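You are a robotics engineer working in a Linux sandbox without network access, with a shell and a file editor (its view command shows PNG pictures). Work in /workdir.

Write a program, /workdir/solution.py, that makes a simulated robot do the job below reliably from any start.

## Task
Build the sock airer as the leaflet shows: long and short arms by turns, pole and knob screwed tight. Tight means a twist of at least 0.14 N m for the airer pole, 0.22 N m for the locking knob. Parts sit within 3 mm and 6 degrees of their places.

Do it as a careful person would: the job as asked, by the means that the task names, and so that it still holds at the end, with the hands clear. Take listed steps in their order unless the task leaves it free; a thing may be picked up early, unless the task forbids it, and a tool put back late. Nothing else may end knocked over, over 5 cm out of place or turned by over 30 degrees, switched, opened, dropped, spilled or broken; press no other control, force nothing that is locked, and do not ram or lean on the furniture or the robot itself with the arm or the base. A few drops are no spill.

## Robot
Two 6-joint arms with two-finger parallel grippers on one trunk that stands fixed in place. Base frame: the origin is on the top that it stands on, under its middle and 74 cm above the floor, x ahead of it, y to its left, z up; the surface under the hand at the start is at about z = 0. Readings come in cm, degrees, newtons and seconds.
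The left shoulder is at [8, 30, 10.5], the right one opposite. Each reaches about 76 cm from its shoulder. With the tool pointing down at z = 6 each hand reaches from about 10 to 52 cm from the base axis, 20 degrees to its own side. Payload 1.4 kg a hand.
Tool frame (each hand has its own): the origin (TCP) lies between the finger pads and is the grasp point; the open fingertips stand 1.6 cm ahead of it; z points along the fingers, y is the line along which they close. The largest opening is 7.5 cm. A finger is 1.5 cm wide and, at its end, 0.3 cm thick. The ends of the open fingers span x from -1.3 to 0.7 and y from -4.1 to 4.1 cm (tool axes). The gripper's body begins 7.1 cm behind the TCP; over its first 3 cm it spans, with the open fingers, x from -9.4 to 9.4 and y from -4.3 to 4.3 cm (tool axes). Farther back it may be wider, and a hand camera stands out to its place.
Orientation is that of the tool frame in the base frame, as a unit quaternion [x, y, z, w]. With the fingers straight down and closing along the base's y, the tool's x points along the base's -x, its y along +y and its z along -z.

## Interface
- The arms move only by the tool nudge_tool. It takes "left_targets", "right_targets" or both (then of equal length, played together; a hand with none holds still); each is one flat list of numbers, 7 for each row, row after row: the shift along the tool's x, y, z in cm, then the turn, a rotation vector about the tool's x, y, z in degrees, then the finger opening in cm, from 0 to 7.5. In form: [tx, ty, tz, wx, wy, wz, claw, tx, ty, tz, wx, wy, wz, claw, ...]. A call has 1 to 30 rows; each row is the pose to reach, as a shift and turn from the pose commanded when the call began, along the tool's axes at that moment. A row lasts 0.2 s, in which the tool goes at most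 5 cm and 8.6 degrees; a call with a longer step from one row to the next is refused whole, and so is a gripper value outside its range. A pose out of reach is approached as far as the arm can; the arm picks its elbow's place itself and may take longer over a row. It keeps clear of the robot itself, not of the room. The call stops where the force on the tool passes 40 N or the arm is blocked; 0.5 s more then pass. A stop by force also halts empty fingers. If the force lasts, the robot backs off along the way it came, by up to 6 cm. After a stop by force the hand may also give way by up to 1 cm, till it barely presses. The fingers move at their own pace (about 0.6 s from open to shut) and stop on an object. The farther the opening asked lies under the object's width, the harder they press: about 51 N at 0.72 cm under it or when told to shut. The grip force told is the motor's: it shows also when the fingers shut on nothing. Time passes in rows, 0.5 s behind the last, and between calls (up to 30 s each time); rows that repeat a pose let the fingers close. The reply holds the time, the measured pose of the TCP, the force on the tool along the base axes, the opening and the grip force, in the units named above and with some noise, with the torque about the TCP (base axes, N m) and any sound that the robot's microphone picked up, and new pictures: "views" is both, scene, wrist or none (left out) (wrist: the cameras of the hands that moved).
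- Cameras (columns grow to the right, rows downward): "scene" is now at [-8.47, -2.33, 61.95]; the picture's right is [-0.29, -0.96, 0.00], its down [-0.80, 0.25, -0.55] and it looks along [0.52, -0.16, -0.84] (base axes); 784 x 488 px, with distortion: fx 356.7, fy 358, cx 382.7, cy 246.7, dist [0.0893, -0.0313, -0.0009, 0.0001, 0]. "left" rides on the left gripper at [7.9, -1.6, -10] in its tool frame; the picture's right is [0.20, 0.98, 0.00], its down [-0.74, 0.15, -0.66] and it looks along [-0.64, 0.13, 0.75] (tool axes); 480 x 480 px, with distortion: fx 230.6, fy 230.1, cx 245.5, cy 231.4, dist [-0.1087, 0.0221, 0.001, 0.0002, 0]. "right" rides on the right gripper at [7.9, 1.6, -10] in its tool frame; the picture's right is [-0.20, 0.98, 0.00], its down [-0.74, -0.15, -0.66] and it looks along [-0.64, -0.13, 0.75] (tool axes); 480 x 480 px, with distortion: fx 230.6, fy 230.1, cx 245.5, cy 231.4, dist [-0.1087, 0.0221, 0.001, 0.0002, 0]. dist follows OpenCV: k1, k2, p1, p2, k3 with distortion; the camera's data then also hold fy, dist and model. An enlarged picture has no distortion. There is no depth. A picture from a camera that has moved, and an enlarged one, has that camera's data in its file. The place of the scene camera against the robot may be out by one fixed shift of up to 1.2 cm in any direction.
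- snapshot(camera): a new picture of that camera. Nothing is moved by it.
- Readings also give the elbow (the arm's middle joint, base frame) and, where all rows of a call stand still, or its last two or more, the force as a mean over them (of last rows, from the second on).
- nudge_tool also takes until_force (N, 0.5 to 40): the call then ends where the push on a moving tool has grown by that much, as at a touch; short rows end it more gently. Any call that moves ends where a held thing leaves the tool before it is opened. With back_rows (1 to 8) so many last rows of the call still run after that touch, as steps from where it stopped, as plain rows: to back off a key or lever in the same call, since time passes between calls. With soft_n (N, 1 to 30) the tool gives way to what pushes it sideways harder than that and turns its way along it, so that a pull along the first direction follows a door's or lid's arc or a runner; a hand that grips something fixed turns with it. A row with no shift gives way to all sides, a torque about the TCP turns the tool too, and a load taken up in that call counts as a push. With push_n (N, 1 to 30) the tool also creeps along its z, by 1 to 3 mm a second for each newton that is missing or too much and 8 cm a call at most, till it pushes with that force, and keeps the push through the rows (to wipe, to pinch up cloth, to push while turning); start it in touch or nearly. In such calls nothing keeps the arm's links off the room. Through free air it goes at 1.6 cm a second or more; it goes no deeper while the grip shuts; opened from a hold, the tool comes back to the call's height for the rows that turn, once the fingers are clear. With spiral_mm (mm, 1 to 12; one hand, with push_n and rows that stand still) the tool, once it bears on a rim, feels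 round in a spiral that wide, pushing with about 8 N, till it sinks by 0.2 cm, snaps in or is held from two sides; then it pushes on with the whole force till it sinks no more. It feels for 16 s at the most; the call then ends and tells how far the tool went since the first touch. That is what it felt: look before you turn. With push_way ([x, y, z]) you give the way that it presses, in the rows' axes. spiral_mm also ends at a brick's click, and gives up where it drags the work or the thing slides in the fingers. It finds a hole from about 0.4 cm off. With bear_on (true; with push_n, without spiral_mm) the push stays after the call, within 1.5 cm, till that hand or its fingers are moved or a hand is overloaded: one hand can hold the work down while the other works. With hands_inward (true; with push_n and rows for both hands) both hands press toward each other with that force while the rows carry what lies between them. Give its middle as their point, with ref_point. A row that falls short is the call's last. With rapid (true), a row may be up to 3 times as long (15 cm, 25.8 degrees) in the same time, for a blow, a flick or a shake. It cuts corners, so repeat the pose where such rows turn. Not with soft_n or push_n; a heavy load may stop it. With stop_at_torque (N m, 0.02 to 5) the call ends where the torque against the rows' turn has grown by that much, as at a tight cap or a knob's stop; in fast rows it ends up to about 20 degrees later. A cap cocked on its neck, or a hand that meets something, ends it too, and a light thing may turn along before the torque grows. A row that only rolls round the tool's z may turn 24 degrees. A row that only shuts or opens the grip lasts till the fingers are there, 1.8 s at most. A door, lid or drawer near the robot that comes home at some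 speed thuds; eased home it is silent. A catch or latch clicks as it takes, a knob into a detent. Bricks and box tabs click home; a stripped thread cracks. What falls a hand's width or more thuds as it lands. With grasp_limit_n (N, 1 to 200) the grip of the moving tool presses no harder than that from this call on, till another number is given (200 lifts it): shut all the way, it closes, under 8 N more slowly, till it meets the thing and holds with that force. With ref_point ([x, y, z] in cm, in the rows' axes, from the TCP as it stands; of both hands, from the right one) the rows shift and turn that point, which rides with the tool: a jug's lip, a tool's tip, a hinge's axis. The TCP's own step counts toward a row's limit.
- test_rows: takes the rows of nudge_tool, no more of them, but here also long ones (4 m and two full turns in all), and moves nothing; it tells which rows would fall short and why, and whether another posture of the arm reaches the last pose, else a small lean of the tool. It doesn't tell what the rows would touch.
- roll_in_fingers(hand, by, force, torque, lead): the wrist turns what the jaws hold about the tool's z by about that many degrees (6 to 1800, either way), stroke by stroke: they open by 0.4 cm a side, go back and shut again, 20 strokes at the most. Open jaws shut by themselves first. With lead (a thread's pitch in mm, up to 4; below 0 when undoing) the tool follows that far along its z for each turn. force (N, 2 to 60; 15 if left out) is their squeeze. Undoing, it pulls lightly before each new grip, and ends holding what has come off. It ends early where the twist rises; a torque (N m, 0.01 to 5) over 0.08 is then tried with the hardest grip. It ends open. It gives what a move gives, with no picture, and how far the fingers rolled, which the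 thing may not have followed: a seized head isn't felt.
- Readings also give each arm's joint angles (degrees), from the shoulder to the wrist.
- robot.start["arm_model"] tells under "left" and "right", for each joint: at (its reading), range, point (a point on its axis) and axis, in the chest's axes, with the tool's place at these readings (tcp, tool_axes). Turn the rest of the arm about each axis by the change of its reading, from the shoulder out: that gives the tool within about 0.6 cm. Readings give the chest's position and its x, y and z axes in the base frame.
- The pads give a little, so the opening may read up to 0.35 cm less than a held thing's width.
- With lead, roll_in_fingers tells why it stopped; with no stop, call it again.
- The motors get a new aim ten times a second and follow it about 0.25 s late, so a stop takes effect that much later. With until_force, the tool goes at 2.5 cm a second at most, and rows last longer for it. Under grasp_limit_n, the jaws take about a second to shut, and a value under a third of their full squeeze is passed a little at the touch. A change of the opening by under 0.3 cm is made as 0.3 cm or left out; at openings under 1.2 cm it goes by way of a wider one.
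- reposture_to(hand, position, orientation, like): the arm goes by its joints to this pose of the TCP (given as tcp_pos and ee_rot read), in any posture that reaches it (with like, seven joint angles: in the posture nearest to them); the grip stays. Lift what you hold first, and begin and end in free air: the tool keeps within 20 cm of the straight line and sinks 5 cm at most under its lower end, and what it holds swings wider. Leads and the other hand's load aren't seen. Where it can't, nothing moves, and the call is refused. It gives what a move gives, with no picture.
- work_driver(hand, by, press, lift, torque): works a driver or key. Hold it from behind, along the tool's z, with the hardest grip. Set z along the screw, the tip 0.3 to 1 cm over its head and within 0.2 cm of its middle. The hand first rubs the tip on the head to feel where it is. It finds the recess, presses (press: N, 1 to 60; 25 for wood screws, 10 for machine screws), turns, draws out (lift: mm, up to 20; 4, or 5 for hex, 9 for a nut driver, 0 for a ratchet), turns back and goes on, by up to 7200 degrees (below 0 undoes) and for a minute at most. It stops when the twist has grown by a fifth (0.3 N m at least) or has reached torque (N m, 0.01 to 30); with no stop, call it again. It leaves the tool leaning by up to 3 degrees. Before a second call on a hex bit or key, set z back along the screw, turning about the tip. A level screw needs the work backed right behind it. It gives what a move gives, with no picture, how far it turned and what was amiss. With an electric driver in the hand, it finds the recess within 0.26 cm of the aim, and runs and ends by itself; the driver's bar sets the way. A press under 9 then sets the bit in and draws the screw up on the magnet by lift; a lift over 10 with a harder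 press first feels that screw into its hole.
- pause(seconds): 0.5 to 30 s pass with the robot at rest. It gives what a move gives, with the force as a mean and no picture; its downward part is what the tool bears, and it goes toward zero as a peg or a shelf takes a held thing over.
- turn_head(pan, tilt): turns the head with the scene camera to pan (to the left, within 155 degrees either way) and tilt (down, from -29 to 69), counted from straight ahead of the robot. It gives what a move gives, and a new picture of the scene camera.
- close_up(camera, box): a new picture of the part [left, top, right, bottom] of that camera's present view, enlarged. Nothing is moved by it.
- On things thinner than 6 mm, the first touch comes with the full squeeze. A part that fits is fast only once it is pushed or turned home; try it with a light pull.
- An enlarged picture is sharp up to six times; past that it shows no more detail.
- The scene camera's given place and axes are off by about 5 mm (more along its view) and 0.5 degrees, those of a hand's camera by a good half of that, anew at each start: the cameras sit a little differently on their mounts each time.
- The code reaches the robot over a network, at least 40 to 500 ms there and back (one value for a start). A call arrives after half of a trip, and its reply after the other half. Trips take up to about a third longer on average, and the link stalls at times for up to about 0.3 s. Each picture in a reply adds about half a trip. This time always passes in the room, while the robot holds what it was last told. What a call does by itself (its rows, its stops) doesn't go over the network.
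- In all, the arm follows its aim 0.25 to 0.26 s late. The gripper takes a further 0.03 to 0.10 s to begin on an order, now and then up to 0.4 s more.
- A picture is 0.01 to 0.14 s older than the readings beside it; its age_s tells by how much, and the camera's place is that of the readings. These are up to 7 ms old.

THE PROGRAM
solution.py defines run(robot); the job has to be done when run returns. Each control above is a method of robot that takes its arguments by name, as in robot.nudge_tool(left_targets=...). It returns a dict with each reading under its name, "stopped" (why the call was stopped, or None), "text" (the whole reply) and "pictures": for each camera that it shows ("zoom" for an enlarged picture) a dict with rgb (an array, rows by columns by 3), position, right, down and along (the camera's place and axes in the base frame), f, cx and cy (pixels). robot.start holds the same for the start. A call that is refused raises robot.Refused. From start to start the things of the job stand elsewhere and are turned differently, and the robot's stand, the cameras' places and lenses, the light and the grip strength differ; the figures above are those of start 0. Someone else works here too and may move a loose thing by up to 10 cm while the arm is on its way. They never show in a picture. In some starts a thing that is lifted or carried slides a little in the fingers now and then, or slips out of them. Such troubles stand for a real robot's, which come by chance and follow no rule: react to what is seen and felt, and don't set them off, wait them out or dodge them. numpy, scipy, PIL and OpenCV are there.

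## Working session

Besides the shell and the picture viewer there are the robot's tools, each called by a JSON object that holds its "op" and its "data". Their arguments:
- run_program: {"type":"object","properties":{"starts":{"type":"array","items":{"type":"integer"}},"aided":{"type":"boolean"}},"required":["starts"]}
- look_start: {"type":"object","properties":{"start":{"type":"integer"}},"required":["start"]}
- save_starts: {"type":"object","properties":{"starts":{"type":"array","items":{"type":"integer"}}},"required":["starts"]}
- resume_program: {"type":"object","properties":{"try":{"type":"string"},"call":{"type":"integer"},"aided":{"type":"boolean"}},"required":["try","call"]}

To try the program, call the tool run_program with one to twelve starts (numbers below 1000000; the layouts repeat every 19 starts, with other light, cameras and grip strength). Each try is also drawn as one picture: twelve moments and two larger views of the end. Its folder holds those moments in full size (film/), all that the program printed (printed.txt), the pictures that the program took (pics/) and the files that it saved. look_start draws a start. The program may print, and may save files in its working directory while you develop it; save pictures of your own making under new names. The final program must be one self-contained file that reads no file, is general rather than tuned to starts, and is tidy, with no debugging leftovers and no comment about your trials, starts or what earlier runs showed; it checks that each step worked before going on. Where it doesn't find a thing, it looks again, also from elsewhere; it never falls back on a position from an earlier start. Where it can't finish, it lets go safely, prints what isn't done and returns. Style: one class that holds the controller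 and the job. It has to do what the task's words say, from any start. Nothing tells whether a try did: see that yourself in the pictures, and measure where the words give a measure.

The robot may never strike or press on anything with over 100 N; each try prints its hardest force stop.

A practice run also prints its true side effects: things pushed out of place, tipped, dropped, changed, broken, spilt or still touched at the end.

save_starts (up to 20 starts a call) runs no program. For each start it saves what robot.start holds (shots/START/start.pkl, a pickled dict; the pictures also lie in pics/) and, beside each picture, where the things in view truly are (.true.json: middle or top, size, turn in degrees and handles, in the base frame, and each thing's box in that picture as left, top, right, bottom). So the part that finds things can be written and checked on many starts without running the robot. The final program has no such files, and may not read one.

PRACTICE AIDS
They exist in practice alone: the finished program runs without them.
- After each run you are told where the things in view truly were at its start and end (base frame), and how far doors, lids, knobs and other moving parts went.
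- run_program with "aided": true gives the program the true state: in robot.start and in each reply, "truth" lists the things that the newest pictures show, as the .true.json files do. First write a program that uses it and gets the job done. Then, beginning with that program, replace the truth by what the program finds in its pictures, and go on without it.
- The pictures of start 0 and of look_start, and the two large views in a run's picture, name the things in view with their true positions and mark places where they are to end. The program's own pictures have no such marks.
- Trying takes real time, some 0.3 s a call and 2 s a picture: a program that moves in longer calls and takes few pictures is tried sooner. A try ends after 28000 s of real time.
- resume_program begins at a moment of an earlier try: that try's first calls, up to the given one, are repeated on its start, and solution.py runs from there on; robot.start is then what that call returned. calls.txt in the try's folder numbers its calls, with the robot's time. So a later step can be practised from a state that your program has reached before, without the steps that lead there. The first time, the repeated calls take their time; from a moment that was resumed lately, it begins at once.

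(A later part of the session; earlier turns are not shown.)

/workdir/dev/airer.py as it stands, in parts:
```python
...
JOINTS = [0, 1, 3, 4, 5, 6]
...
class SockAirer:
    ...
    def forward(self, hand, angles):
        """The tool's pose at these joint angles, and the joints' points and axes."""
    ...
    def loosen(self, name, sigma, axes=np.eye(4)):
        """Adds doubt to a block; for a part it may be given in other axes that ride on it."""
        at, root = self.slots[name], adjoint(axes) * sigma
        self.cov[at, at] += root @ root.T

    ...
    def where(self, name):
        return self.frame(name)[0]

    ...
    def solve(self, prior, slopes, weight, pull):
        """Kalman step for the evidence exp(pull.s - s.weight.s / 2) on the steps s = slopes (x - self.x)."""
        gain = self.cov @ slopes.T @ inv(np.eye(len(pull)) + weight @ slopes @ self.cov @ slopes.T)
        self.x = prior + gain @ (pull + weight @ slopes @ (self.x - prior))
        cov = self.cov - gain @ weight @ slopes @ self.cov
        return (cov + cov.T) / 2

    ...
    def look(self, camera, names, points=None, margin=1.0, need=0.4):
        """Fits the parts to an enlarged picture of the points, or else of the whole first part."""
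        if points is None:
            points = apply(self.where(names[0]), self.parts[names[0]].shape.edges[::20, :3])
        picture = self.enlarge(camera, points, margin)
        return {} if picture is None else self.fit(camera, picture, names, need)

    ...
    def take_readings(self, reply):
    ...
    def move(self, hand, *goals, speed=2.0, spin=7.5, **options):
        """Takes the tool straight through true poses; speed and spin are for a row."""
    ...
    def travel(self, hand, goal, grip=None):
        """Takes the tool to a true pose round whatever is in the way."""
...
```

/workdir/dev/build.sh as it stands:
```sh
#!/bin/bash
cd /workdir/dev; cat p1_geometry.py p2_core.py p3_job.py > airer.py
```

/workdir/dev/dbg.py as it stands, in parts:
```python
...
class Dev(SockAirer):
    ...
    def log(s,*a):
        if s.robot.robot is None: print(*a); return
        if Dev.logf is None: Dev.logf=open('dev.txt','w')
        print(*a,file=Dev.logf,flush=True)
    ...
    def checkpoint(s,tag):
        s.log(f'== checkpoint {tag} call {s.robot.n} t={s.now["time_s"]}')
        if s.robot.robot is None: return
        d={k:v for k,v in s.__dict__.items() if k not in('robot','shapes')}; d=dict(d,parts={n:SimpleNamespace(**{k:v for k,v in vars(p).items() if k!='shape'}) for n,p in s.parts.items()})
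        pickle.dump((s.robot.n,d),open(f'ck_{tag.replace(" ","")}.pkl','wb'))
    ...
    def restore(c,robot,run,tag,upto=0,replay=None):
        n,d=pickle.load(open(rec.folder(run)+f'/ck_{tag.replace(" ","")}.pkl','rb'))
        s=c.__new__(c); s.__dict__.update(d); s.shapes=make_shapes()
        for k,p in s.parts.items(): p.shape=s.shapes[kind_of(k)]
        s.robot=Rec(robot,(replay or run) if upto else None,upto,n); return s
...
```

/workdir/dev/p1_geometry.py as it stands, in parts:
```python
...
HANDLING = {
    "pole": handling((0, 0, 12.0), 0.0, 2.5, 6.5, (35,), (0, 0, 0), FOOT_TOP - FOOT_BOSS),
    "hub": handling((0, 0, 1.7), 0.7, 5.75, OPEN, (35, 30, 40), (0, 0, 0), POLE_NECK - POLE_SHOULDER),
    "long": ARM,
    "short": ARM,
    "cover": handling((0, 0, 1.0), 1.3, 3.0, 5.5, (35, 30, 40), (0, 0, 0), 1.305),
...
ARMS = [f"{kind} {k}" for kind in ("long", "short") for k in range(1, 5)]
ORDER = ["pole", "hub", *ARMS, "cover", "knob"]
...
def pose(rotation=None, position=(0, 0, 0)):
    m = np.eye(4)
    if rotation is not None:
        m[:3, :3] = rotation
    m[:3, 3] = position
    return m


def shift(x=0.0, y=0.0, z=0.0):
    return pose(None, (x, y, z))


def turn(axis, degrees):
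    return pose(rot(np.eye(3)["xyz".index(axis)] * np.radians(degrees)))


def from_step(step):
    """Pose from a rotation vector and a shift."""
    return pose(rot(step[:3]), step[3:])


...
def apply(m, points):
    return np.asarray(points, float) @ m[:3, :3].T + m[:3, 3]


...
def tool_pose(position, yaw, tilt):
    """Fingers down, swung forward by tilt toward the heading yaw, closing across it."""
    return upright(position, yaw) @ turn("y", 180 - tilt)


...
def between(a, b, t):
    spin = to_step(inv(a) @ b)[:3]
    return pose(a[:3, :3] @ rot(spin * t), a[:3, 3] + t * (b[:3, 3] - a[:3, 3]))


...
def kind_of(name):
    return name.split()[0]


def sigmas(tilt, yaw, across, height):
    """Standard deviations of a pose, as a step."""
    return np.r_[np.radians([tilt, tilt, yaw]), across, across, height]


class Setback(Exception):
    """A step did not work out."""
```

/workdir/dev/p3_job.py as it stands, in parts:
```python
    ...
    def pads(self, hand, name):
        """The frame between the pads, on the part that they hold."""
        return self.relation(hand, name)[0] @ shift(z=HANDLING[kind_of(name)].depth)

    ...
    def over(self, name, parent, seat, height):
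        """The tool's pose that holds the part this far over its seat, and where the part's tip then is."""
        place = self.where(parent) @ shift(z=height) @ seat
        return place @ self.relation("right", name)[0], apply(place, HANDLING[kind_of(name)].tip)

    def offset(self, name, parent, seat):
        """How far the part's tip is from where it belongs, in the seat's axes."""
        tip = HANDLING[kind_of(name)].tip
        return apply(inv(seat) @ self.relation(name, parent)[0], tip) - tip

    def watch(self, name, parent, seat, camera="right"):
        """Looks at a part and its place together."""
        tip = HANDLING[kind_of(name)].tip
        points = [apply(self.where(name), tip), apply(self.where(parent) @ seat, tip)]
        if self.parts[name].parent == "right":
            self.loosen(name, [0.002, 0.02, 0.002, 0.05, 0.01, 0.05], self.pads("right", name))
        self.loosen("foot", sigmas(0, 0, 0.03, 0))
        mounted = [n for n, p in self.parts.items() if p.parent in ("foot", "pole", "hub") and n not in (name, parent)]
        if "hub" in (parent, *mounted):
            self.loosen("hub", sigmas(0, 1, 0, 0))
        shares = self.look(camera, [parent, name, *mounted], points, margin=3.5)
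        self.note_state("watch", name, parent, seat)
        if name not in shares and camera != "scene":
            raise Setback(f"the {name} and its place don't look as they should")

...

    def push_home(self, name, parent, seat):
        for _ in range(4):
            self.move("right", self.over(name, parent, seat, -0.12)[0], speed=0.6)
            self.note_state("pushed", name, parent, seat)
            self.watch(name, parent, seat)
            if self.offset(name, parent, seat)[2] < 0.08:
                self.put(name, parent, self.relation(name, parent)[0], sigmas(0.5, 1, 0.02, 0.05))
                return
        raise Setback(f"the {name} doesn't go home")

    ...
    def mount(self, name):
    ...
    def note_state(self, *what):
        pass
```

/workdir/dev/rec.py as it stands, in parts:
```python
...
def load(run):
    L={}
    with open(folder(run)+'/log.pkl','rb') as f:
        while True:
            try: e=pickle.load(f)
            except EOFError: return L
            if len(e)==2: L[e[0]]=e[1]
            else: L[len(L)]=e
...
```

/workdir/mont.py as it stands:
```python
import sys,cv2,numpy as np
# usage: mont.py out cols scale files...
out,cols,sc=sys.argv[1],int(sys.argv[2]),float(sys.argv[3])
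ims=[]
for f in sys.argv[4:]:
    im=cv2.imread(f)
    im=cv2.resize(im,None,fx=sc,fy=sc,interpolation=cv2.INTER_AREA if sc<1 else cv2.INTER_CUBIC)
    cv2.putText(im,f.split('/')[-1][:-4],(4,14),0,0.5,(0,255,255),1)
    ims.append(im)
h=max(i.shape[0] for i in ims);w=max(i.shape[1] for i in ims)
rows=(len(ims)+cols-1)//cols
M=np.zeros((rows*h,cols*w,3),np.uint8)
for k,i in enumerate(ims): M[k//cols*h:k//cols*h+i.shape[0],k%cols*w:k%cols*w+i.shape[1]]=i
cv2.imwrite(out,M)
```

```bash
cd /workdir; cat > /tmp/a.py <<'E'
import sys; sys.path.insert(0,'/workdir/dev')
from dbg import *
L=rec.load(14); s=Dev.restore(None,13,'long 1'); h='right'
prev=None
def rd(r): return pose(Rotation.from_quat(r[h+'_ee_rot']).as_matrix(), r[h+'_tcp_pos'])
cum=np.zeros(6)
for n in sorted(L):
    nm,kw,r,f=L[n]
    if nm!='nudge_tool': continue
    m=rd(r); ang=np.array(r[h+'_joint angles'])[JOINTS]
    if prev is not None and n>=141:
        row=np.array(kw[h+'_targets']).reshape(-1,7); c=prev@from_step(np.r_[np.radians(row[-1,3:6]),row[-1,:3]])
        tool,P,A=s.forward(h,ang); J=np.vstack([A.T,np.cross(A,tool[:3,3]-P).T])
        def dq(a,b): return np.degrees(np.linalg.solve(J,np.r_[cv2.Rodrigues(b[:3,:3]@a[:3,:3].T)[0][:,0],b[:3,3]-a[:3,3]]))
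        cum+=dq(prev,c)-dq(prev,m)
        print(n,len(row),'cmd',dq(prev,c).round(2),'got',dq(prev,m).round(2),'lag',cum.round(2),round(r['time_s']-t,2))
    prev=m; t=r['time_s']
print(L[160][2]['text'])
E
python3 /tmp/a.py; cd runs/014_start2/ov; python3 /workdir/mont.py /workdir/pics/m.png 3 1 0140.jpg 0142.jpg 0159.jpg 0161.jpg 0143.jpg
```

```text
141 3 cmd [ 0.26  0.12  1.31 -0.61 -0.16 -0.35] got [ 0.07  0.03  1.16 -0.09 -0.21 -0.34] lag [ 0.2   0.08  0.15 -0.51  0.05 -0.  ] 2.0
144 1 cmd [ 0.17 -0.32  1.02 -1.06  0.13  0.05] got [ 0.09 -0.26  1.26 -1.1  -0.13 -0.13] lag [ 0.28  0.03 -0.09 -0.48  0.3   0.17] 2.2
145 1 cmd [ 0.09 -0.26  0.57 -0.58  0.24  0.26] got [ 0.08  0.03  0.29 -0.42  0.01 -0.02] lag [ 0.3  -0.25  0.19 -0.64  0.53  0.45] 1.0
146 1 cmd [ 0.02 -0.28  0.27 -0.15  0.22  0.27] got [ 0.1  -0.1  -0.07 -0.01  0.42  0.3 ] lag [ 0.21 -0.44  0.53 -0.77  0.32  0.41] 1.0
147 1 cmd [-0.09 -0.18  0.34 -0.13 -0.2  -0.03] got [ 0.03 -0.21  0.3   0.02  0.01  0.01] lag [ 0.1  -0.41  0.57 -0.92  0.11  0.37] 1.0
148 1 cmd [-0.11  0.05 -0.03 -0.09 -0.22 -0.05] got [-0.18  0.11 -0.16  0.08 -0.17 -0.04] lag [ 0.16 -0.48  0.7  -1.09  0.06  0.37] 1.0
149 1 cmd [ 0.07 -0.08  0.19 -0.21 -0.05 -0.  ] got [ 0.11 -0.48  0.55 -0.46  0.01  0.1 ] lag [ 0.12 -0.08  0.34 -0.84 -0.01  0.26] 0.9
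150 1 cmd [-0.05  0.4  -0.37  0.26 -0.07 -0.11] got [-0.07  0.47 -0.52  0.07 -0.03 -0.06] lag [ 0.14 -0.14  0.49 -0.66 -0.05  0.22] 1.0
151 1 cmd [ 0.02 -0.02 -0.03  0.32 -0.04 -0.05] got [ 0.1  -0.07  0.36 -0.06 -0.08 -0.02] lag [ 0.05 -0.09  0.1  -0.28 -0.01  0.19] 1.0
152 1 cmd [-0.08  0.01 -0.22  0.25  0.04 -0.03] got [-0.03 -0.01 -0.06  0.08 -0.01 -0.02] lag [ 0.   -0.07 -0.06 -0.1   0.03  0.18] 1.0
153 1 cmd [-0.05  0.02 -0.16  0.18  0.05 -0.01] got [-0.09  0.06 -0.44  0.39  0.11  0.05] lag [ 0.03 -0.1   0.22 -0.32 -0.03  0.13] 1.0
154 1 cmd [ 0.03 -0.03  0.27 -0.21 -0.07 -0.05] got [ 0.04 -0.05  0.16 -0.12 -0.09  0.06] lag [ 0.02 -0.09  0.33 -0.41 -0.01  0.01] 1.0
155 1 cmd [-0.01  0.02  0.11 -0.09  0.02 -0.12] got [-0.11  0.07 -0.05  0.11  0.07 -0.14] lag [ 0.12 -0.14  0.48 -0.61 -0.06  0.03] 1.0
156 1 cmd [ 0.1  -0.02  0.04 -0.11 -0.05  0.02] got [ 0.19  0.17 -0.14 -0.05 -0.09 -0.05] lag [ 0.02 -0.34  0.66 -0.68 -0.02  0.1 ] 1.0
157 1 cmd [-0.1  -0.22  0.26 -0.13  0.03  0.07] got [-0.29 -0.15  0.26 -0.19 -0.2  -0.03] lag [ 0.21 -0.4   0.66 -0.61  0.21  0.2 ] 0.9
158 4 cmd [ 0.02 -0.53  2.22 -1.7   0.01  0.02] got [ 0.02 -0.85  2.63 -1.66  0.03  0.05] lag [ 0.21 -0.08  0.25 -0.65  0.19  0.17] 1.6
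160 6 cmd [ 0.03 -1.13  6.89 -5.79 -0.2  -0.28] got [ 0.06 -1.42  6.86 -5.91  0.08 -0.06] lag [ 0.18  0.21  0.28 -0.53 -0.1  -0.05] 2.6
time_s: 281.5
left_tcp_pos: [32.78, 32.89, 18.97]
left_ee_rot: [-0.044, 0.985, 0.008, 0.169]
left_contact_force: [1.1, -0.4, 0.1]
left_wrist_torque: [-0.02, 0.02, 0.02]
left_opening: 7.51
left_grip_force: 0.1
left_joint angles: [-6.2, -7.3, 0.0, 96.3, 71.5, 89.8, -1.0]
left_elbow: [4.7, 29.89, 36.7]
right_tcp_pos: [36.39, -14.35, 19.24]
right_ee_rot: [-0.465, 0.854, 0.112, 0.207]
right_contact_force: [2.9, 1.2, 6.8]
right_wrist_torque: [-0.19, 0.15, -0.02]
right_opening: 0.81
right_grip_force: 38.4
right_joint angles: [23.9, 3.5, 0.0, 86.5, 66.8, 75.5, -30.3]
right_elbow: [9.29, -28.49, 36.9]
right joints allow a turn about the tool's z of: [160.0, -90.0]
chest position: [0.0, 0.0, 10.5]
chest axes: [[1.0, 0.0, 0.0001], [0.0, 1.0, 0.0], [-0.0001, 0.0, 1.0]]
head pan, tilt: [-16.0, 54.9]
```

View /workdir/pics/m.png

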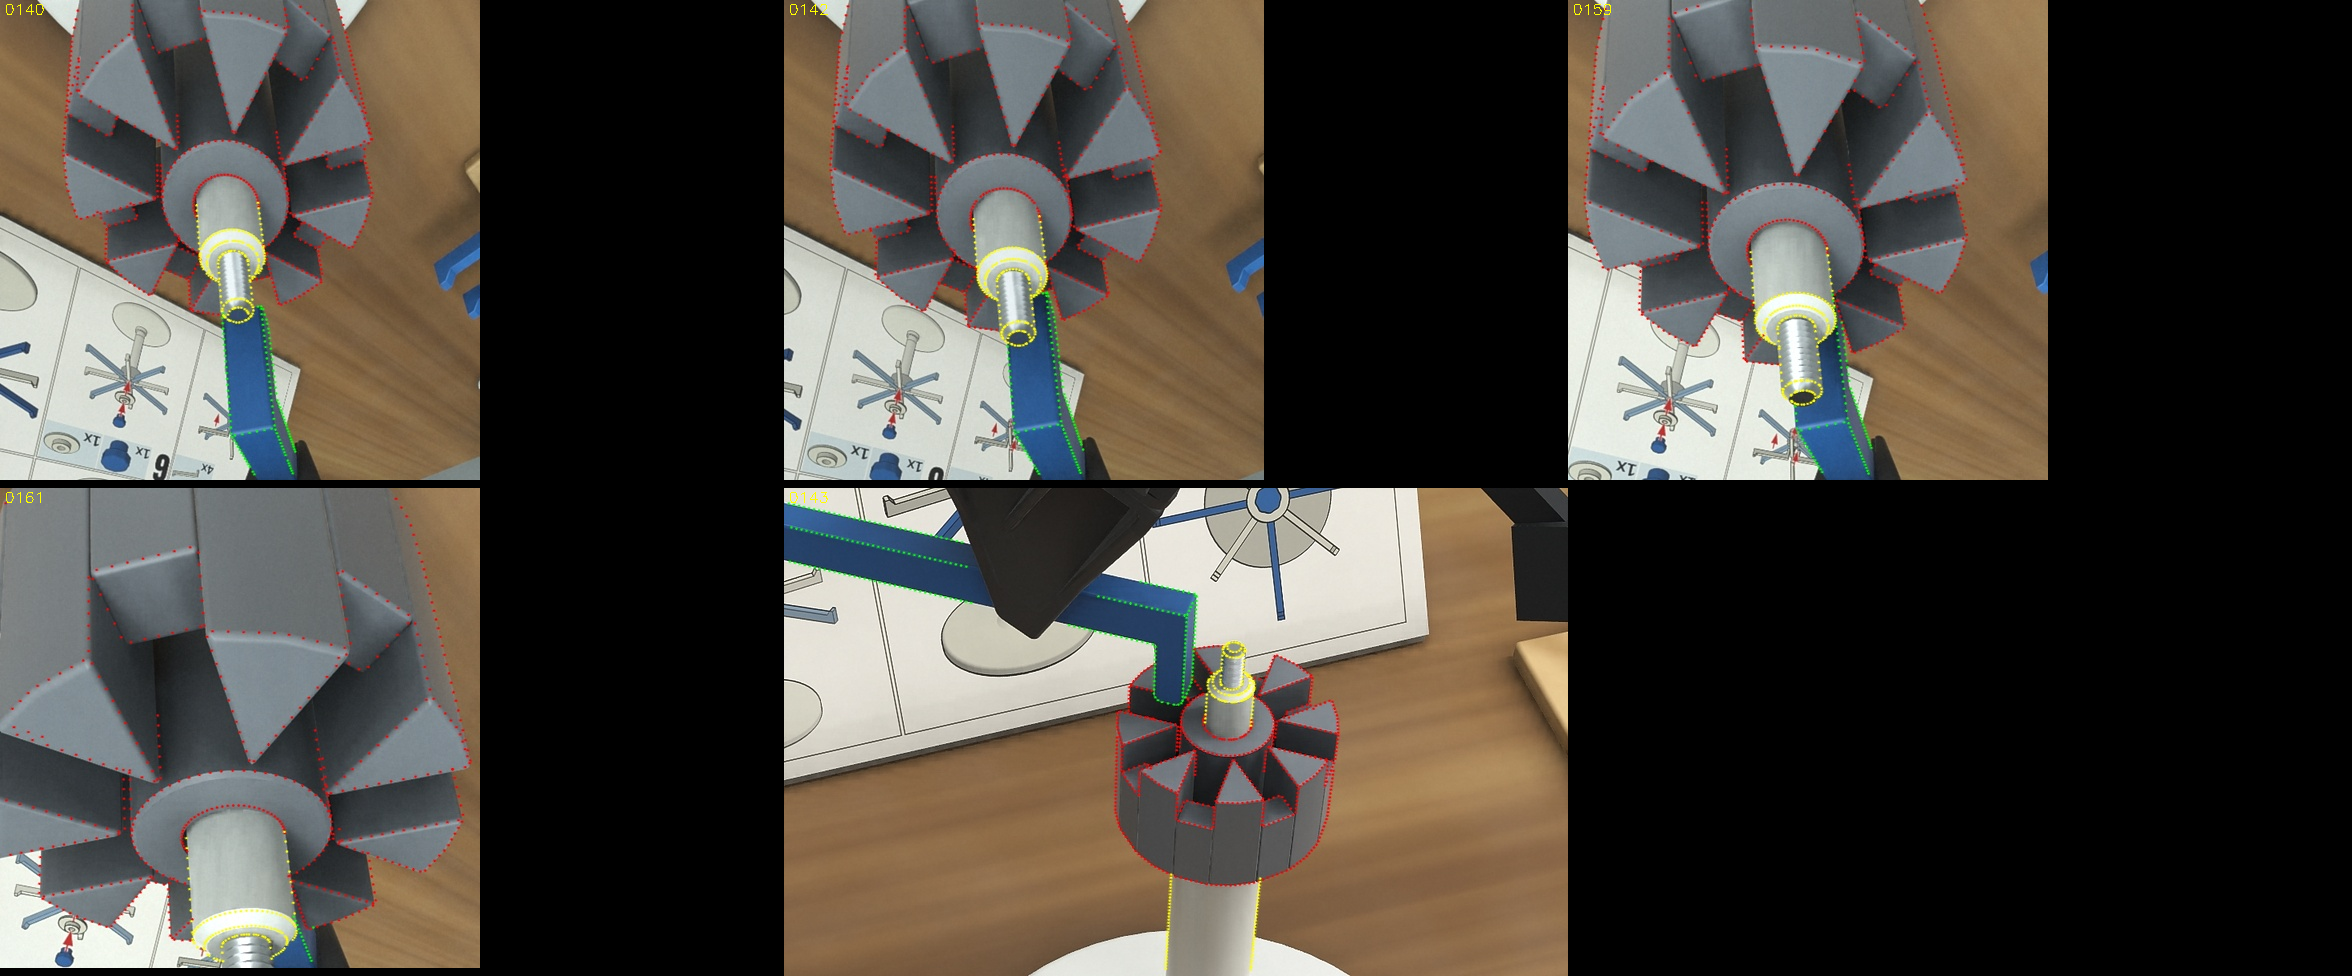

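```bash
cd /workdir; cat > solution.py <<'E'
import sys; sys.path.insert(0,'/workdir/dev')
from dbg import *
def run(robot):
    s=Dev.restore(robot,13,'long 1'); h='right'
    G=tool_pose(s.where('hub')[:3,3]+[4,2,8],55,30)
    s.travel(h,G); base=s.arms[h].read.copy(); A=turn('z',55)[:3,:3]; cmd=np.zeros(3)
    def step(d,rows=1,hold=0):
        nonlocal cmd
        cmd=cmd+d; v=s.arms[h].read[:3,:3].T@A@np.array(d,float); t=[]
        for k in range(rows): t+=[*map(float,v*(k+1)/rows),0,0,0,7.5]
        t+=t[-7:]*hold
        s.take_readings(s.robot.nudge_tool(right_targets=t))
        got=(s.arms[h].read[:3,3]-base[:3,3])@A
        s.log(rows,hold,'cmd',cmd.round(2),'got',got.round(2),'err',(got-cmd).round(2),s.now[h+'_contact_force'])
    for k in range(5): step([0,0,0])
    for d in ([.1,0,0],[-.1,0,0],[0,.1,0],[0,-.1,0],[0,0,-.25],[0,0,-.25]):
        step(d)
        for k in range(3): step([0,0,0])
    step([0,0,1.5],3)
    for k in range(3): step([0,0,0])
    for k in range(5): step([0,0,-.3],6)
    step([0,0,1.5],3)
    for k in range(8): step([0,0,-.1],1)
E
```

```text
(no output)
```

{"op": "resume_program", "data": {"try": "013_start2", "call": 129}}

```text
start 2: the program ran to its end; ended at 296 s after 48 calls; force stops 0; side effects: none; picture: runs/015_start2/film.png
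truly, at the start (base frame, cm): airer hub middle [44.3, 13.8, 1.6], turned -62.0 degrees; long airer arm middle [29.4, 17.6, 3.0], turned 0.0 degrees; long airer arm middle [29.4, 13.2, 3.0], turned 0.0 degrees; long airer arm middle [29.4, 8.8, 3.0], turned 0.0 degrees; long airer arm middle [29.4, 4.4, 3.0], turned 0.0 degrees; short airer arm middle [27.6, -40.4, 3.0], turned 0.0 degrees; short airer arm middle [27.6, -44.8, 3.0], turned 0.0 degrees; short airer arm middle [27.6, -49.2, 3.0], turned 0.0 degrees; short airer arm middle [27.6, -53.6, 3.0], turned 0.0 degrees; hub cover middle [39.7, 27.4, 0.7], turned -124.0 degrees; airer pole middle [47.5, -55.5, 10.4], turned -90.0 degrees; locking knob middle [50.9, -43.9, 2.6], turned 172.0 degrees; airer foot middle [33.0, -18.0, 2.3], turned -90.0 degrees
truly, at the end (base frame, cm): airer hub middle [33.0, -18.0, 18.0], turned -125.0 degrees; long airer arm middle [29.4, 17.6, 3.0], turned 0.0 degrees; long airer arm middle [29.4, 13.2, 3.0], turned 0.0 degrees; long airer arm middle [29.4, 8.8, 3.0], turned 0.0 degrees; long airer arm middle [29.4, 4.4, 3.0], turned 0.0 degrees; short airer arm middle [27.6, -40.4, 3.0], turned 0.0 degrees; short airer arm middle [27.6, -44.8, 3.0], turned 0.0 degrees; hub cover middle [39.7, 27.4, 0.7], turned -124.0 degrees; airer pole middle [32.9, -18.0, 12.8], turned -15.0 degrees; locking knob middle [50.9, -43.9, 2.6], turned 172.0 degrees; airer foot middle [32.9, -18.0, 2.3], turned -90.0 degrees; leaflet middle [62.3, -13.0, 13.3], turned -89.0 degrees
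```

```bash
cd /workdir; cat runs/015_start2/dev.txt | cut -c1-170
```

```text
1 0 cmd [0. 0. 0.] got [0. 0. 0.] err [0. 0. 0.] [-2.0, 0.3, -1.5]
1 0 cmd [0. 0. 0.] got [0. 0. 0.] err [0. 0. 0.] [-3.0, -0.7, -0.4]
1 0 cmd [0. 0. 0.] got [0. 0. 0.] err [0. 0. 0.] [-2.7, 0.6, -0.5]
1 0 cmd [0. 0. 0.] got [0. 0. 0.] err [0. 0. 0.] [-2.3, 0.2, -1.8]
1 0 cmd [0. 0. 0.] got [0. 0. 0.] err [0. 0. 0.] [-2.6, -1.1, -0.2]
1 0 cmd [0.1 0.  0. ] got [ 0.17 -0.12  0.13] err [ 0.07 -0.12  0.13] [1.9, 0.5, 2.2]
1 0 cmd [0.1 0.  0. ] got [ 0.17 -0.12  0.11] err [ 0.07 -0.12  0.11] [1.5, 0.7, 2.1]
1 0 cmd [0.1 0.  0. ] got [ 0.17 -0.12  0.11] err [ 0.07 -0.12  0.11] [0.4, 1.1, 1.4]
1 0 cmd [0.1 0.  0. ] got [ 0.17 -0.12  0.11] err [ 0.07 -0.12  0.11] [0.0, 1.2, 1.9]
1 0 cmd [0. 0. 0.] got [ 0.1  -0.18  0.11] err [ 0.1  -0.18  0.11] [1.0, 1.3, -0.1]
1 0 cmd [0. 0. 0.] got [ 0.1  -0.18  0.11] err [ 0.1  -0.18  0.11] [0.0, 0.8, 0.7]
1 0 cmd [0. 0. 0.] got [ 0.1  -0.18  0.11] err [ 0.1  -0.18  0.11] [1.5, 2.0, 0.4]
1 0 cmd [0. 0. 0.] got [ 0.1  -0.18  0.11] err [ 0.1  -0.18  0.11] [0.8, 1.6, 0.8]
1 0 cmd [0.  0.1 0. ] got [ 0.07 -0.07  0.12] err [ 0.07 -0.17  0.12] [-5.6, -1.3, -3.3]
1 0 cmd [0.  0.1 0. ] got [ 0.07 -0.07  0.13] err [ 0.07 -0.17  0.13] [-2.9, -0.7, -3.7]
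1 0 cmd [0.  0.1 0. ] got [ 0.07 -0.07  0.13] err [ 0.07 -0.17  0.13] [-2.7, -0.9, -3.5]
1 0 cmd [0.  0.1 0. ] got [ 0.07 -0.07  0.13] err [ 0.07 -0.17  0.13] [-2.9, -1.0, -3.2]
1 0 cmd [0. 0. 0.] got [ 0.07 -0.17  0.13] err [ 0.07 -0.17  0.13] [-4.8, -0.6, -4.5]
1 0 cmd [0. 0. 0.] got [ 0.07 -0.17  0.13] err [ 0.07 -0.17  0.13] [-5.0, -0.2, -3.8]
1 0 cmd [0. 0. 0.] got [ 0.07 -0.17  0.13] err [ 0.07 -0.17  0.13] [-3.1, 0.3, -2.9]
1 0 cmd [0. 0. 0.] got [ 0.07 -0.17  0.13] err [ 0.07 -0.17  0.13] [-4.7, -0.2, -4.0]
1 0 cmd [ 0.    0.   -0.25] got [-0.06 -0.15 -0.32] err [-0.06 -0.15 -0.07] [5.3, 1.6, 4.3]
1 0 cmd [ 0.    0.   -0.25] got [-0.06 -0.15 -0.32] err [-0.06 -0.15 -0.07] [2.6, 2.4, 2.0]
1 0 cmd [ 0.    0.   -0.25] got [-0.06 -0.15 -0.32] err [-0.06 -0.15 -0.07] [2.3, 1.2, 2.4]
1 0 cmd [ 0.    0.   -0.25] got [-0.06 -0.15 -0.32] err [-0.06 -0.15 -0.07] [3.6, 1.7, 3.0]
1 0 cmd [ 0.   0.  -0.5] got [-0.19 -0.15 -0.48] err [-0.19 -0.15  0.02] [4.4, 2.5, 3.5]
1 0 cmd [ 0.   0.  -0.5] got [-0.19 -0.15 -0.48] err [-0.19 -0.15  0.02] [3.6, 1.6, 3.3]
1 0 cmd [ 0.   0.  -0.5] got [-0.19 -0.15 -0.48] err [-0.19 -0.15  0.02] [3.0, 2.3, 4.2]
1 0 cmd [ 0.   0.  -0.5] got [-0.19 -0.15 -0.48] err [-0.19 -0.15  0.02] [4.3, 1.0, 3.0]
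3 0 cmd [0. 0. 1.] got [ 0.02 -0.15  1.07] err [ 0.02 -0.15  0.07] [-3.6, -1.1, -4.4]
1 0 cmd [0. 0. 1.] got [ 0.02 -0.15  1.07] err [ 0.02 -0.15  0.07] [-4.1, -1.5, -4.2]
1 0 cmd [0. 0. 1.] got [ 0.02 -0.15  1.07] err [ 0.02 -0.15  0.07] [-3.5, -0.5, -3.8]
1 0 cmd [0. 0. 1.] got [ 0.02 -0.15  1.07] err [ 0.02 -0.15  0.07] [-3.5, -1.6, -3.9]
6 0 cmd [0.  0.  0.7] got [-0.09 -0.1   0.75] err [-0.09 -0.1   0.05] [3.7, -0.3, 3.0]
6 0 cmd [0.  0.  0.4] got [-0.12 -0.09  0.41] err [-0.12 -0.09  0.01] [-1.0, 0.3, -2.0]
6 0 cmd [0.  0.  0.1] got [-0.11 -0.11  0.05] err [-0.11 -0.11 -0.05] [1.5, 0.7, 2.5]
6 0 cmd [ 0.   0.  -0.2] got [-0.07 -0.15 -0.19] err [-0.07 -0.15  0.01] [3.6, 1.2, 3.4]
6 0 cmd [ 0.   0.  -0.5] got [-0.06 -0.14 -0.55] err [-0.06 -0.14 -0.05] [4.6, 0.5, 3.6]
3 0 cmd [0. 0. 1.] got [ 0.04 -0.25  1.1 ] err [ 0.04 -0.25  0.1 ] [-0.3, 0.5, -1.6]
1 0 cmd [0.  0.  0.9] got [ 0.03 -0.24  1.05] err [ 0.03 -0.24  0.15] [3.7, 1.3, 3.8]
1 0 cmd [0.  0.  0.8] got [-0.07 -0.18  0.87] err [-0.07 -0.18  0.07] [4.2, 1.5, 4.4]
1 0 cmd [0.  0.  0.7] got [-0.15 -0.19  0.66] err [-0.15 -0.19 -0.04] [-1.7, 0.7, -2.6]
1 0 cmd [0.  0.  0.6] got [-0.08 -0.11  0.58] err [-0.08 -0.11 -0.02] [4.2, 0.7, 3.5]
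1 0 cmd [0.  0.  0.5] got [-0.09 -0.14  0.46] err [-0.09 -0.14 -0.04] [5.4, 0.9, 5.1]
1 0 cmd [0.  0.  0.4] got [-0.14 -0.13  0.38] err [-0.14 -0.13 -0.02] [-1.3, -0.5, -3.0]
1 0 cmd [0.  0.  0.3] got [-0.12 -0.17  0.33] err [-0.12 -0.17  0.03] [2.2, 1.0, 3.2]
1 0 cmd [0.  0.  0.2] got [-0.01 -0.12  0.12] err [-0.01 -0.12 -0.08] [4.4, 0.2, 3.6]
```

```bash
cd /workdir; python3 - <<'E'
p='dev/p3_job.py'; s=open(p).read()
a=s.index('    def watch('); b=s.index('    def push_home(')
s=s[:a]+'''    def watch(self, name, parent, seat, cameras=("right", "scene")):
        """Looks at a part and its place together."""
        how = HANDLING[kind_of(name)]
        points = [apply(self.where(name), how.tip), apply(self.where(parent) @ seat, how.tip)]
        if name in ARMS:
            points.append(apply(self.where(name), (2, 0, 0)))
        if self.parts[name].parent == "right":
            self.loosen(name, [0.002, 0.02, 0.002, 0.05, 0.01, 0.05], self.pads("right", name))
        self.loosen("foot", sigmas(0, 0, 0.03, 0))
        mounted = [n for n, p in self.parts.items() if p.parent in ("foot", "pole", "hub") and n not in (name, parent)]
        if "hub" in (parent, *mounted):
            self.loosen("hub", sigmas(0, 1, 0, 0))
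        seen = [name in self.look(camera, [parent, name, *mounted], points, margin=3.5) for camera in cameras]
        self.note_state("watch", name, parent, seat)
        if not any(seen):
            raise Setback(f"the {name} and its place don't look as they should")

    def creep(self, name, parent, seat, low):
        """Lowers the held part in short steps, keeping its tip over its place against the joints' friction."""
        for _ in range(8):
            miss = self.offset(name, parent, seat)
            if miss[2] < low + 0.06 and norm(miss[:2]) < 0.055:
                break
            goal = self.over(name, parent, seat, max(miss[2] - 0.2, low))[0]
            self.move("right", between(shift(z=goal[2, 3] - self.where("right")[2, 3]) @ self.where("right"), goal, 0.6))
            self.note_state("creep", name, parent, seat)

    def start_in(self, name, parent, seat, clear, depth):
        """Brings the held part over its place and lowers it till it is in by about depth."""
        rim = HANDLING[kind_of(name)].rim
        self.travel("right", self.over(name, parent, seat, clear)[0])
        self.watch(name, parent, seat, ["right"])
        for _ in range(5):
            self.move("right", self.over(name, parent, seat, rim + 0.6)[0], speed=1.0)
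            self.watch(name, parent, seat)
            self.creep(name, parent, seat, rim + 0.1)
            drop = self.offset(name, parent, seat)[2] - rim + depth
            self.move("right", shift(z=-drop) @ self.where("right"), speed=0.3)
            self.note_state("lowered", name, parent, seat)
            self.watch(name, parent, seat)
            if self.offset(name, parent, seat)[2] < rim - 0.2:
                return
        raise Setback(f"the {name} doesn't go in")

'''+s[b:]
open(p,'w').write(s)
E
dev/build.sh
cat > solution.py <<'E'
import sys; sys.path.insert(0,'/workdir/dev')
from dbg import *
def run(robot):
    s=Dev.restore(robot,13,'long 1')
    try:
        for n in ORDER[2:]: s.mount(n)
    except Setback as e: print(e)
    s.checkpoint('end')
E
```

```text
(no output)
```

{"op": "resume_program", "data": {"try": "013_start2", "call": 129}}

```text
start 2: the program ran to its end; ended at 496 s after 186 calls; force stops 0; side effects: airer short is still touched; picture: runs/016_start2/film.png
truly, at the start (base frame, cm): airer hub middle [44.3, 13.8, 1.6], turned -62.0 degrees; long airer arm middle [29.4, 17.6, 3.0], turned 0.0 degrees; long airer arm middle [29.4, 13.2, 3.0], turned 0.0 degrees; long airer arm middle [29.4, 8.8, 3.0], turned 0.0 degrees; long airer arm middle [29.4, 4.4, 3.0], turned 0.0 degrees; short airer arm middle [27.6, -40.4, 3.0], turned 0.0 degrees; short airer arm middle [27.6, -44.8, 3.0], turned 0.0 degrees; short airer arm middle [27.6, -49.2, 3.0], turned 0.0 degrees; short airer arm middle [27.6, -53.6, 3.0], turned 0.0 degrees; hub cover middle [39.7, 27.4, 0.7], turned -124.0 degrees; airer pole middle [47.5, -55.5, 10.4], turned -90.0 degrees; locking knob middle [50.9, -43.9, 2.6], turned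 172.0 degrees; airer foot middle [33.0, -18.0, 2.3], turned -90.0 degrees
truly, at the end (base frame, cm): airer hub middle [33.0, -18.0, 18.0], turned 104.0 degrees; long airer arm middle [35.0, -26.2, 18.4], turned -76.0 degrees; long airer arm middle [24.8, -20.0, 18.4], turned -166.0 degrees; long airer arm middle [41.1, -16.1, 18.4], turned 14.0 degrees; long airer arm middle [31.0, -9.9, 18.4], turned 104.0 degrees; short airer arm middle [29.5, -23.7, 18.5], turned -121.0 degrees; short airer arm middle [38.7, -21.5, 18.5], turned -31.0 degrees; short airer arm middle [27.6, -49.2, 3.0], turned 0.0 degrees; short airer arm middle [37.1, -12.3, 22.8], turned 55.0 degrees; hub cover middle [39.7, 27.4, 0.7], turned -124.0 degrees; airer pole middle [32.9, -18.0, 12.8], turned -15.0 degrees; locking knob middle [50.9, -43.9, 2.6], turned 172.0 degrees; airer foot middle [32.9, -18.0, 2.3], turned -90.0 degrees; leaflet middle [62.3, -13.0, 13.3], turned -89.0 degrees
the short 3 and its place don't look as they should
```

```bash
cd /workdir; grep -v creep runs/016_start2/dev.txt | cut -c1-150 | head -90
```

```text
== checkpoint long 1 call 129 t=241.4
[132] fit right x2.7 long1:0.96 sur 1.3
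[134] fit right x2.4 long1:0.80 sur 2.4
[135] at long 1 pads [-0.03  0.01  0.02] tilt 30.1 roll -0.0 sd 0.09 F[-3.5, -7.6, -2.2] Tz -0.03 o2.58 g0.0 
[136] shut long 1 pads [-0.08  0.01 -0.21] tilt 29.7 roll -0.1 sd 0.09 F[-1.2, -4.1, -1.0] Tz -0.02 o0.81 g39.0 
[138] fit right x2.7 long1:0.94 sur 1.7
[138] held long 1 pads [-0.19 -0.02 -0.26] tilt 30.1 roll 0.1 sd 0.06 F[2.8, 9.5, 1.7] Tz -0.01 o0.81 g39.2 
[140] fit right x1.5 hub:0.89 long1:0.84 pole:0.68 sur 4.0
[140] watch long 1 off [ 0.04 -0.17  3.97] [-0.2 -1.3 -0.5] sd 0.04 F[4.3, 0.5, 3.1] Tz -0.08 o0.81 g39.4 
[142] fit right x1.6 hub:0.88 long1:0.86 pole:0.68 sur 3.3
[143] fit scene x6.0 hub:0.89 long1:0.93 pole:0.79 sur 4.0
[143] watch long 1 off [0.01 0.02 3.59] [ 0.3 -0.   0.3] sd 0.01 F[-3.8, -1.9, -2.6] Tz 0.01 o0.81 g39.4 
[151] lowered long 1 off [-0.09  0.02  2.19] [ 0.2  0.4 -0.1] sd 0.05 F[4.0, 1.5, 3.8] Tz -0.01 o0.81 g39.7 
[152] fit right x1.8 hub:0.84 long1:0.79 pole:0.68 sur 2.2
[153] fit scene x6.1 hub:0.89 long1:0.93 pole:0.76 sur 2.9
[153] watch long 1 off [-0.03  0.04  2.19] [ 0.1  0.7 -0.8] sd 0.01 F[4.0, 1.5, 3.8] Tz -0.01 o0.81 g39.7 
[154] pushed long 1 off [ 0.05  0.06 -0.05] [-0.1 -0.1 -0.4] sd 0.04 F[3.2, 0.7, 5.8] Tz 0.04 o0.81 g39.4 
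[155] fit right x2.0 hub:0.74 long1:0.91 pole:0.34 sur 2.2
[156] fit scene x6.1 hub:0.85 long1:0.86 pole:0.76 sur 2.5
[156] watch long 1 off [-0.    0.02  0.01] [-0.4 -0.  -1.2] sd 0.01 F[3.2, 0.7, 5.8] Tz 0.04 o0.81 g39.4 
== checkpoint long 2 call 160 t=282.4
[162] fit right x2.6 long2:0.88 sur 2.4
[164] fit right x2.4 long2:0.83 sur 2.8
[165] at long 2 pads [-0.04 -0.02 -0.05] tilt 29.7 roll 0.1 sd 0.08 F[0.0, 2.1, 1.5] Tz -0.05 o2.61 g0.1 
[166] shut long 2 pads [-0.06  0.02 -0.14] tilt 29.7 roll 0.2 sd 0.08 F[0.9, 4.4, 2.8] Tz -0.02 o0.81 g39.7 
[168] fit right x2.7 long2:0.92 sur 2.7
[168] held long 2 pads [-0.11 -0.   -0.16] tilt 30.2 roll 0.7 sd 0.05 F[0.5, 0.5, -2.0] Tz -0.03 o0.81 g40.0 
[170] fit right x1.5 hub:0.76 long2:0.84 pole:0.64 long1:0.88 sur 4.6
[170] watch long 2 off [ 0.19 -0.23  4.17] [-0.2  0.6 -2.4] sd 0.03 F[-0.5, 0.3, -2.4] Tz -0.08 o0.81 g39.7 
[172] fit right x1.6 hub:0.79 long2:0.91 pole:0.66 long1:0.88 sur 2.5
[173] fit scene x6.0 hub:0.75 long2:0.95 pole:0.79 long1:0.83 sur 6.5
[173] watch long 2 off [-0.03  0.19  3.5 ] [-0.  -0.1 -0.3] sd 0.01 F[-4.9, -1.6, -4.4] Tz -0.04 o0.81 g39.2 
[177] lowered long 2 off [ 0.04 -0.03  2.23] [-0.   0.2  0.5] sd 0.04 F[4.4, 1.1, 3.1] Tz 0.02 o0.81 g39.8 
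[178] fit right x1.7 hub:0.82 long2:0.99 pole:0.60 long1:0.88 sur 2.5
[179] fit scene x6.0 hub:0.77 long2:0.92 pole:0.82 long1:0.89 sur 2.5
[179] watch long 2 off [ 0.05 -0.02  2.24] [-0.3  0.2  0.8] sd 0.01 F[4.4, 1.1, 3.1] Tz 0.02 o0.81 g39.8 
[180] pushed long 2 off [-0.08 -0.13  0.  ] [-0.  -0.   0.2] sd 0.04 F[3.8, 3.3, 5.6] Tz -0.03 o0.81 g40.2 
[181] fit right x2.0 hub:0.66 pole:0.59 long1:0.83 sur 2.8
[182] fit scene x6.0 hub:0.83 long2:0.95 pole:0.81 long1:0.75 sur 3.0
[182] watch long 2 off [-0.06 -0.02  0.03] [-0.3  0.1  0.8] sd 0.02 F[3.8, 3.3, 5.6] Tz -0.03 o0.81 g40.2 
== checkpoint long 3 call 186 t=318.5
[188] fit right x2.6 long3:0.85 sur 1.9
[190] fit right x2.4 long3:0.91 sur 2.1
[191] at long 3 pads [-0.06 -0.06  0.  ] tilt 30.2 roll 0.0 sd 0.07 F[-3.0, -3.0, 0.6] Tz -0.02 o2.61 g0.1 
[192] shut long 3 pads [-0.05  0.04 -0.  ] tilt 29.8 roll 0.1 sd 0.07 F[-2.3, -4.5, -0.2] Tz -0.03 o0.81 g39.8 
[194] fit right x2.7 long3:0.97 sur 1.7
[194] held long 3 pads [-0.06 -0.01 -0.08] tilt 30.2 roll 0.2 sd 0.05 F[0.5, 0.9, -2.3] Tz 0.01 o0.81 g39.7 
[196] fit right x1.5 hub:0.72 long3:0.88 pole:0.67 long1:0.79 long2:0.93 sur 5.9
[196] watch long 3 off [ 0.03 -0.38  4.02] [ 0.1  0.2 -3.4] sd 0.03 F[-5.3, -0.6, -5.1] Tz -0.07 o0.81 g39.9 
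[198] fit right x1.6 hub:0.74 long3:0.88 pole:0.68 long1:0.89 long2:0.94 sur 3.7
[199] fit scene x6.1 hub:0.59 long3:0.96 pole:0.76 long1:0.95 long2:0.81 sur 7.9
[199] watch long 3 off [-0.12  0.08  3.48] [0.2 0.2 0. ] sd 0.01 F[-3.6, -1.0, -3.9] Tz -0.09 o0.81 g39.1 
[207] lowered long 3 off [-0.12  0.1   2.17] [ 0.1  0.1 -0. ] sd 0.04 F[3.8, 0.4, 3.5] Tz 0.04 o0.81 g40.0 
[208] fit right x1.7 hub:0.85 long3:0.93 pole:0.74 long1:0.80 long2:0.87 sur 2.5
[209] fit scene x6.0 hub:0.64 long3:0.95 pole:0.74 long1:0.97 long2:0.89 sur 3.4
[209] watch long 3 off [-0.07  0.04  2.19] [-0.3  0.2 -1.3] sd 0.01 F[3.8, 0.4, 3.5] Tz 0.04 o0.81 g40.0 
[210] pushed long 3 off [ 0.    0.02 -0.01] [-0.3 -0.2 -0.5] sd 0.04 F[3.2, 0.2, 5.1] Tz -0.04 o0.81 g40.3 
[211] fit right x1.9 hub:0.68 long3:0.89 pole:0.59 long1:0.85 long2:0.89 sur 3.2
[212] fit scene x6.0 hub:0.70 long3:0.96 pole:0.79 long1:0.70 long2:0.69 sur 4.2
[212] watch long 3 off [-0.05  0.02 -0.01] [-0.4 -0.6 -0.5] sd 0.01 F[3.2, 0.2, 5.1] Tz -0.04 o0.81 g40.3 
== checkpoint long 4 call 216 t=358.6
[218] fit right x2.8 long4:0.81 sur 1.4
[220] fit right x2.6 long4:0.80 sur 3.3
[221] at long 4 pads [-0.02  0.03  0.04] tilt 34.9 roll -0.1 sd 0.06 F[-1.2, -0.1, 1.7] Tz -0.06 o2.61 g0.1 
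[222] shut long 4 pads [-0.03 -0.03 -0.32] tilt 34.6 roll 0.1 sd 0.07 F[-0.7, -1.3, 0.0] Tz -0.01 o0.81 g36.8 
[224] fit right x2.9 long4:0.80 sur 2.2
[224] held long 4 pads [-0.08  0.01 -0.34] tilt 34.9 roll 0.5 sd 0.04 F[0.2, -1.5, -3.1] Tz -0.03 o0.81 g36.7 
[226] fit right x1.5 hub:0.78 long4:0.77 pole:0.78 long1:0.52 long2:0.85 long3:0.91 sur 5.0
[226] watch long 4 off [ 0.04 -0.2   4.12] [ 0.1  0.4 -3.4] sd 0.04 F[2.8, 1.9, 1.6] Tz -0.05 o0.81 g37.1 
[228] fit right x1.6 hub:0.83 long4:0.90 pole:0.71 long1:0.54 long2:0.80 long3:0.91 sur 2.9
[229] fit scene x6.1 hub:0.70 long4:0.95 pole:0.36 long1:0.67 long2:0.86 long3:0.73 sur 8.4
[229] watch long 4 off [-0.21  0.08  3.41] [ 0.5  0.8 -0. ] sd 0.04 F[3.8, 1.6, 2.6] Tz -0.02 o0.81 g37.1 
[233] lowered long 4 off [0.   0.   2.35] [ 0.1 -0.   0.5] sd 0.06 F[3.0, 0.8, 3.3] Tz -0.04 o0.81 g36.9 
[234] fit right x1.6 hub:0.84 long4:0.93 pole:0.63 long1:0.51 long2:0.52 long3:0.80 sur 2.5
[235] fit scene x6.0 hub:0.79 long4:0.95 pole:0.58 long1:0.54 long2:0.89 long3:0.78 sur 6.9
[235] watch long 4 off [ 0.06 -0.03  2.36] [-0.2 -1.   0.7] sd 0.01 F[3.0, 0.8, 3.3] Tz -0.04 o0.81 g36.9 
[236] pushed long 4 off [ 0.09 -0.   -0.03] [-0.3 -0.6 -0.2] sd 0.04 F[-2.6, -0.9, 3.2] Tz -0.03 o0.81 g36.8 
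[237] fit right x1.9 hub:0.65 pole:0.50 long1:0.49 long2:0.50 long3:0.85 sur 4.1
[238] fit scene x6.1 hub:0.76 long4:0.96 pole:0.74 long1:0.93 long2:0.89 long3:0.72 sur 4.5
[238] watch long 4 off [-0.04 -0.02  0.01] [-0.4 -0.6  0. ] sd 0.02 F[-2.6, -0.9, 3.2] Tz -0.03 o0.81 g36.8 
== checkpoint short 1 call 242 t=394.4
[244] fit right x3.0 short1:0.94 sur 3.2
[246] fit right x2.6 short1:0.91 sur 2.1
[247] at short 1 pads [-0.08  0.06  0.02] tilt 30.1 roll 0.3 sd 0.07 F[-0.3, -0.5, 1.8] Tz 0.03 o2.61 g0.1 
[248] shut short 1 pads [-0.04  0.01 -0.1 ] tilt 30.0 roll 0.4 sd 0.07 F[0.8, -1.0, 0.2] Tz 0.01 o0.84 g40.0 
[250] fit right x2.9 short1:0.74 sur 2.2
[250] held short 1 pads [-0.07  0.02 -0.14] tilt 29.5 roll 0.1 sd 0.04 F[-0.5, 0.0, -3.0] Tz 0.03 o0.81 g39.5 
[252] fit right x1.6 hub:0.88 short1:0.89 pole:0.70 long1:0.83 long2:0.49 long3:0.85 long4:0.95 sur 5.6
[252] watch short 1 off [0.03 0.12 4.02] [ 0.3 -0.8 -0.4] sd 0.03 F[0.4, 0.6, -0.5] Tz 0.04 o0.81 g40.0 
[254] fit right x1.6 hub:0.91 short1:0.88 pole:0.67 long1:0.83 long2:0.44 long3:0.86 long4:0.93 sur 2.8
```

```bash
cd /workdir; grep -v creep runs/016_start2/dev.txt | cut -c1-150 | tail -22; cd runs/016_start2/ov; python3 /workdir/mont.py /workdir/pics/m.png 2 1 0199.jpg 0229.jpg $(ls | tail -2)
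```

```text
[284] watch short 2 off [0.11 0.03 4.06] [-0.1 -0.2 -1.8] sd 0.03 F[-1.6, -2.4, -1.4] Tz 0.11 o0.81 g39.6 
[286] fit right x1.6 hub:0.85 short2:0.86 pole:0.57 long1:0.93 long2:0.77 long3:0.51 long4:0.94 short1:0.91 sur 3.5
[287] fit scene x6.0 hub:0.88 short2:0.87 pole:0.77 long1:0.91 long2:0.82 long3:0.95 long4:0.87 short1:0.93 sur 6.5
[287] watch short 2 off [-0.03  0.15  3.42] [ 0.2 -0.4 -0.5] sd 0.01 F[0.3, 0.9, 1.2] Tz -0.03 o0.81 g39.5 
[296] lowered short 2 off [-0.03  0.07  2.28] [ 0.1  0.2 -0.1] sd 0.04 F[5.2, 1.9, 2.9] Tz 0.0 o0.81 g38.9 
[297] fit right x1.7 hub:0.86 short2:0.82 pole:0.56 long1:0.93 long2:0.70 long3:0.49 long4:0.90 short1:0.82 sur 2.7
[298] fit scene x6.0 hub:0.89 short2:0.87 pole:0.83 long1:0.84 long2:0.85 long3:0.93 long4:0.83 short1:0.87 sur 3.5
[298] watch short 2 off [-0.04  0.03  2.19] [ 0.2 -0.  -0.1] sd 0.01 F[5.2, 1.9, 2.9] Tz 0.0 o0.81 g38.9 
[299] pushed short 2 off [-0.    0.01 -0.06] [-0.  -0.3 -0.1] sd 0.04 F[4.5, 2.4, 5.6] Tz -0.02 o0.81 g39.0 
[300] fit right x1.9 hub:0.90 short2:0.90 pole:0.56 long1:0.89 long2:0.63 long3:0.28 long4:0.88 short1:0.56 sur 2.0
[301] fit scene x6.0 hub:0.88 short2:0.92 pole:0.81 long1:0.90 long2:0.86 long3:0.97 long4:0.76 short1:0.90 sur 3.2
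[301] watch short 2 off [-0.04  0.03  0.02] [-0.2 -0.1 -0.3] sd 0.01 F[4.5, 2.4, 5.6] Tz -0.02 o0.81 g39.0 
== checkpoint short 3 call 305 t=478.9
[307] fit right x3.0 short3:0.92 sur 2.5
[309] fit right x2.5 short3:0.93 sur 2.3
[310] at short 3 pads [-0.07  0.03 -0.06] tilt 30.4 roll 0.0 sd 0.06 F[-0.7, -0.1, 2.2] Tz 0.05 o2.61 g0.0 
[311] shut short 3 pads [-0.02 -0.05 -0.12] tilt 30.0 roll 0.0 sd 0.06 F[-1.9, 2.0, -0.1] Tz 0.02 o0.81 g39.2 
[313] fit right x2.9 short3:0.80 sur 1.7
[313] held short 3 pads [ 0.06  0.   -0.23] tilt 30.7 roll -0.0 sd 0.04 F[-1.7, 2.3, -2.8] Tz 0.04 o0.81 g38.9 
[315] fit right x1.5 hub:0.76 short3:0.84 pole:0.65 long1:0.89 long2:0.92 long3:0.48 long4:0.49 short1:0.82 short2:0.85 sur 8.5
[315] watch short 3 off [ 0.39 -0.09  4.17] [ 0.1 -0.3  0. ] sd 0.13 F[-0.2, 0.4, 1.3] Tz 0.02 o0.81 g39.3 
== checkpoint end call 315 t=495.8
```

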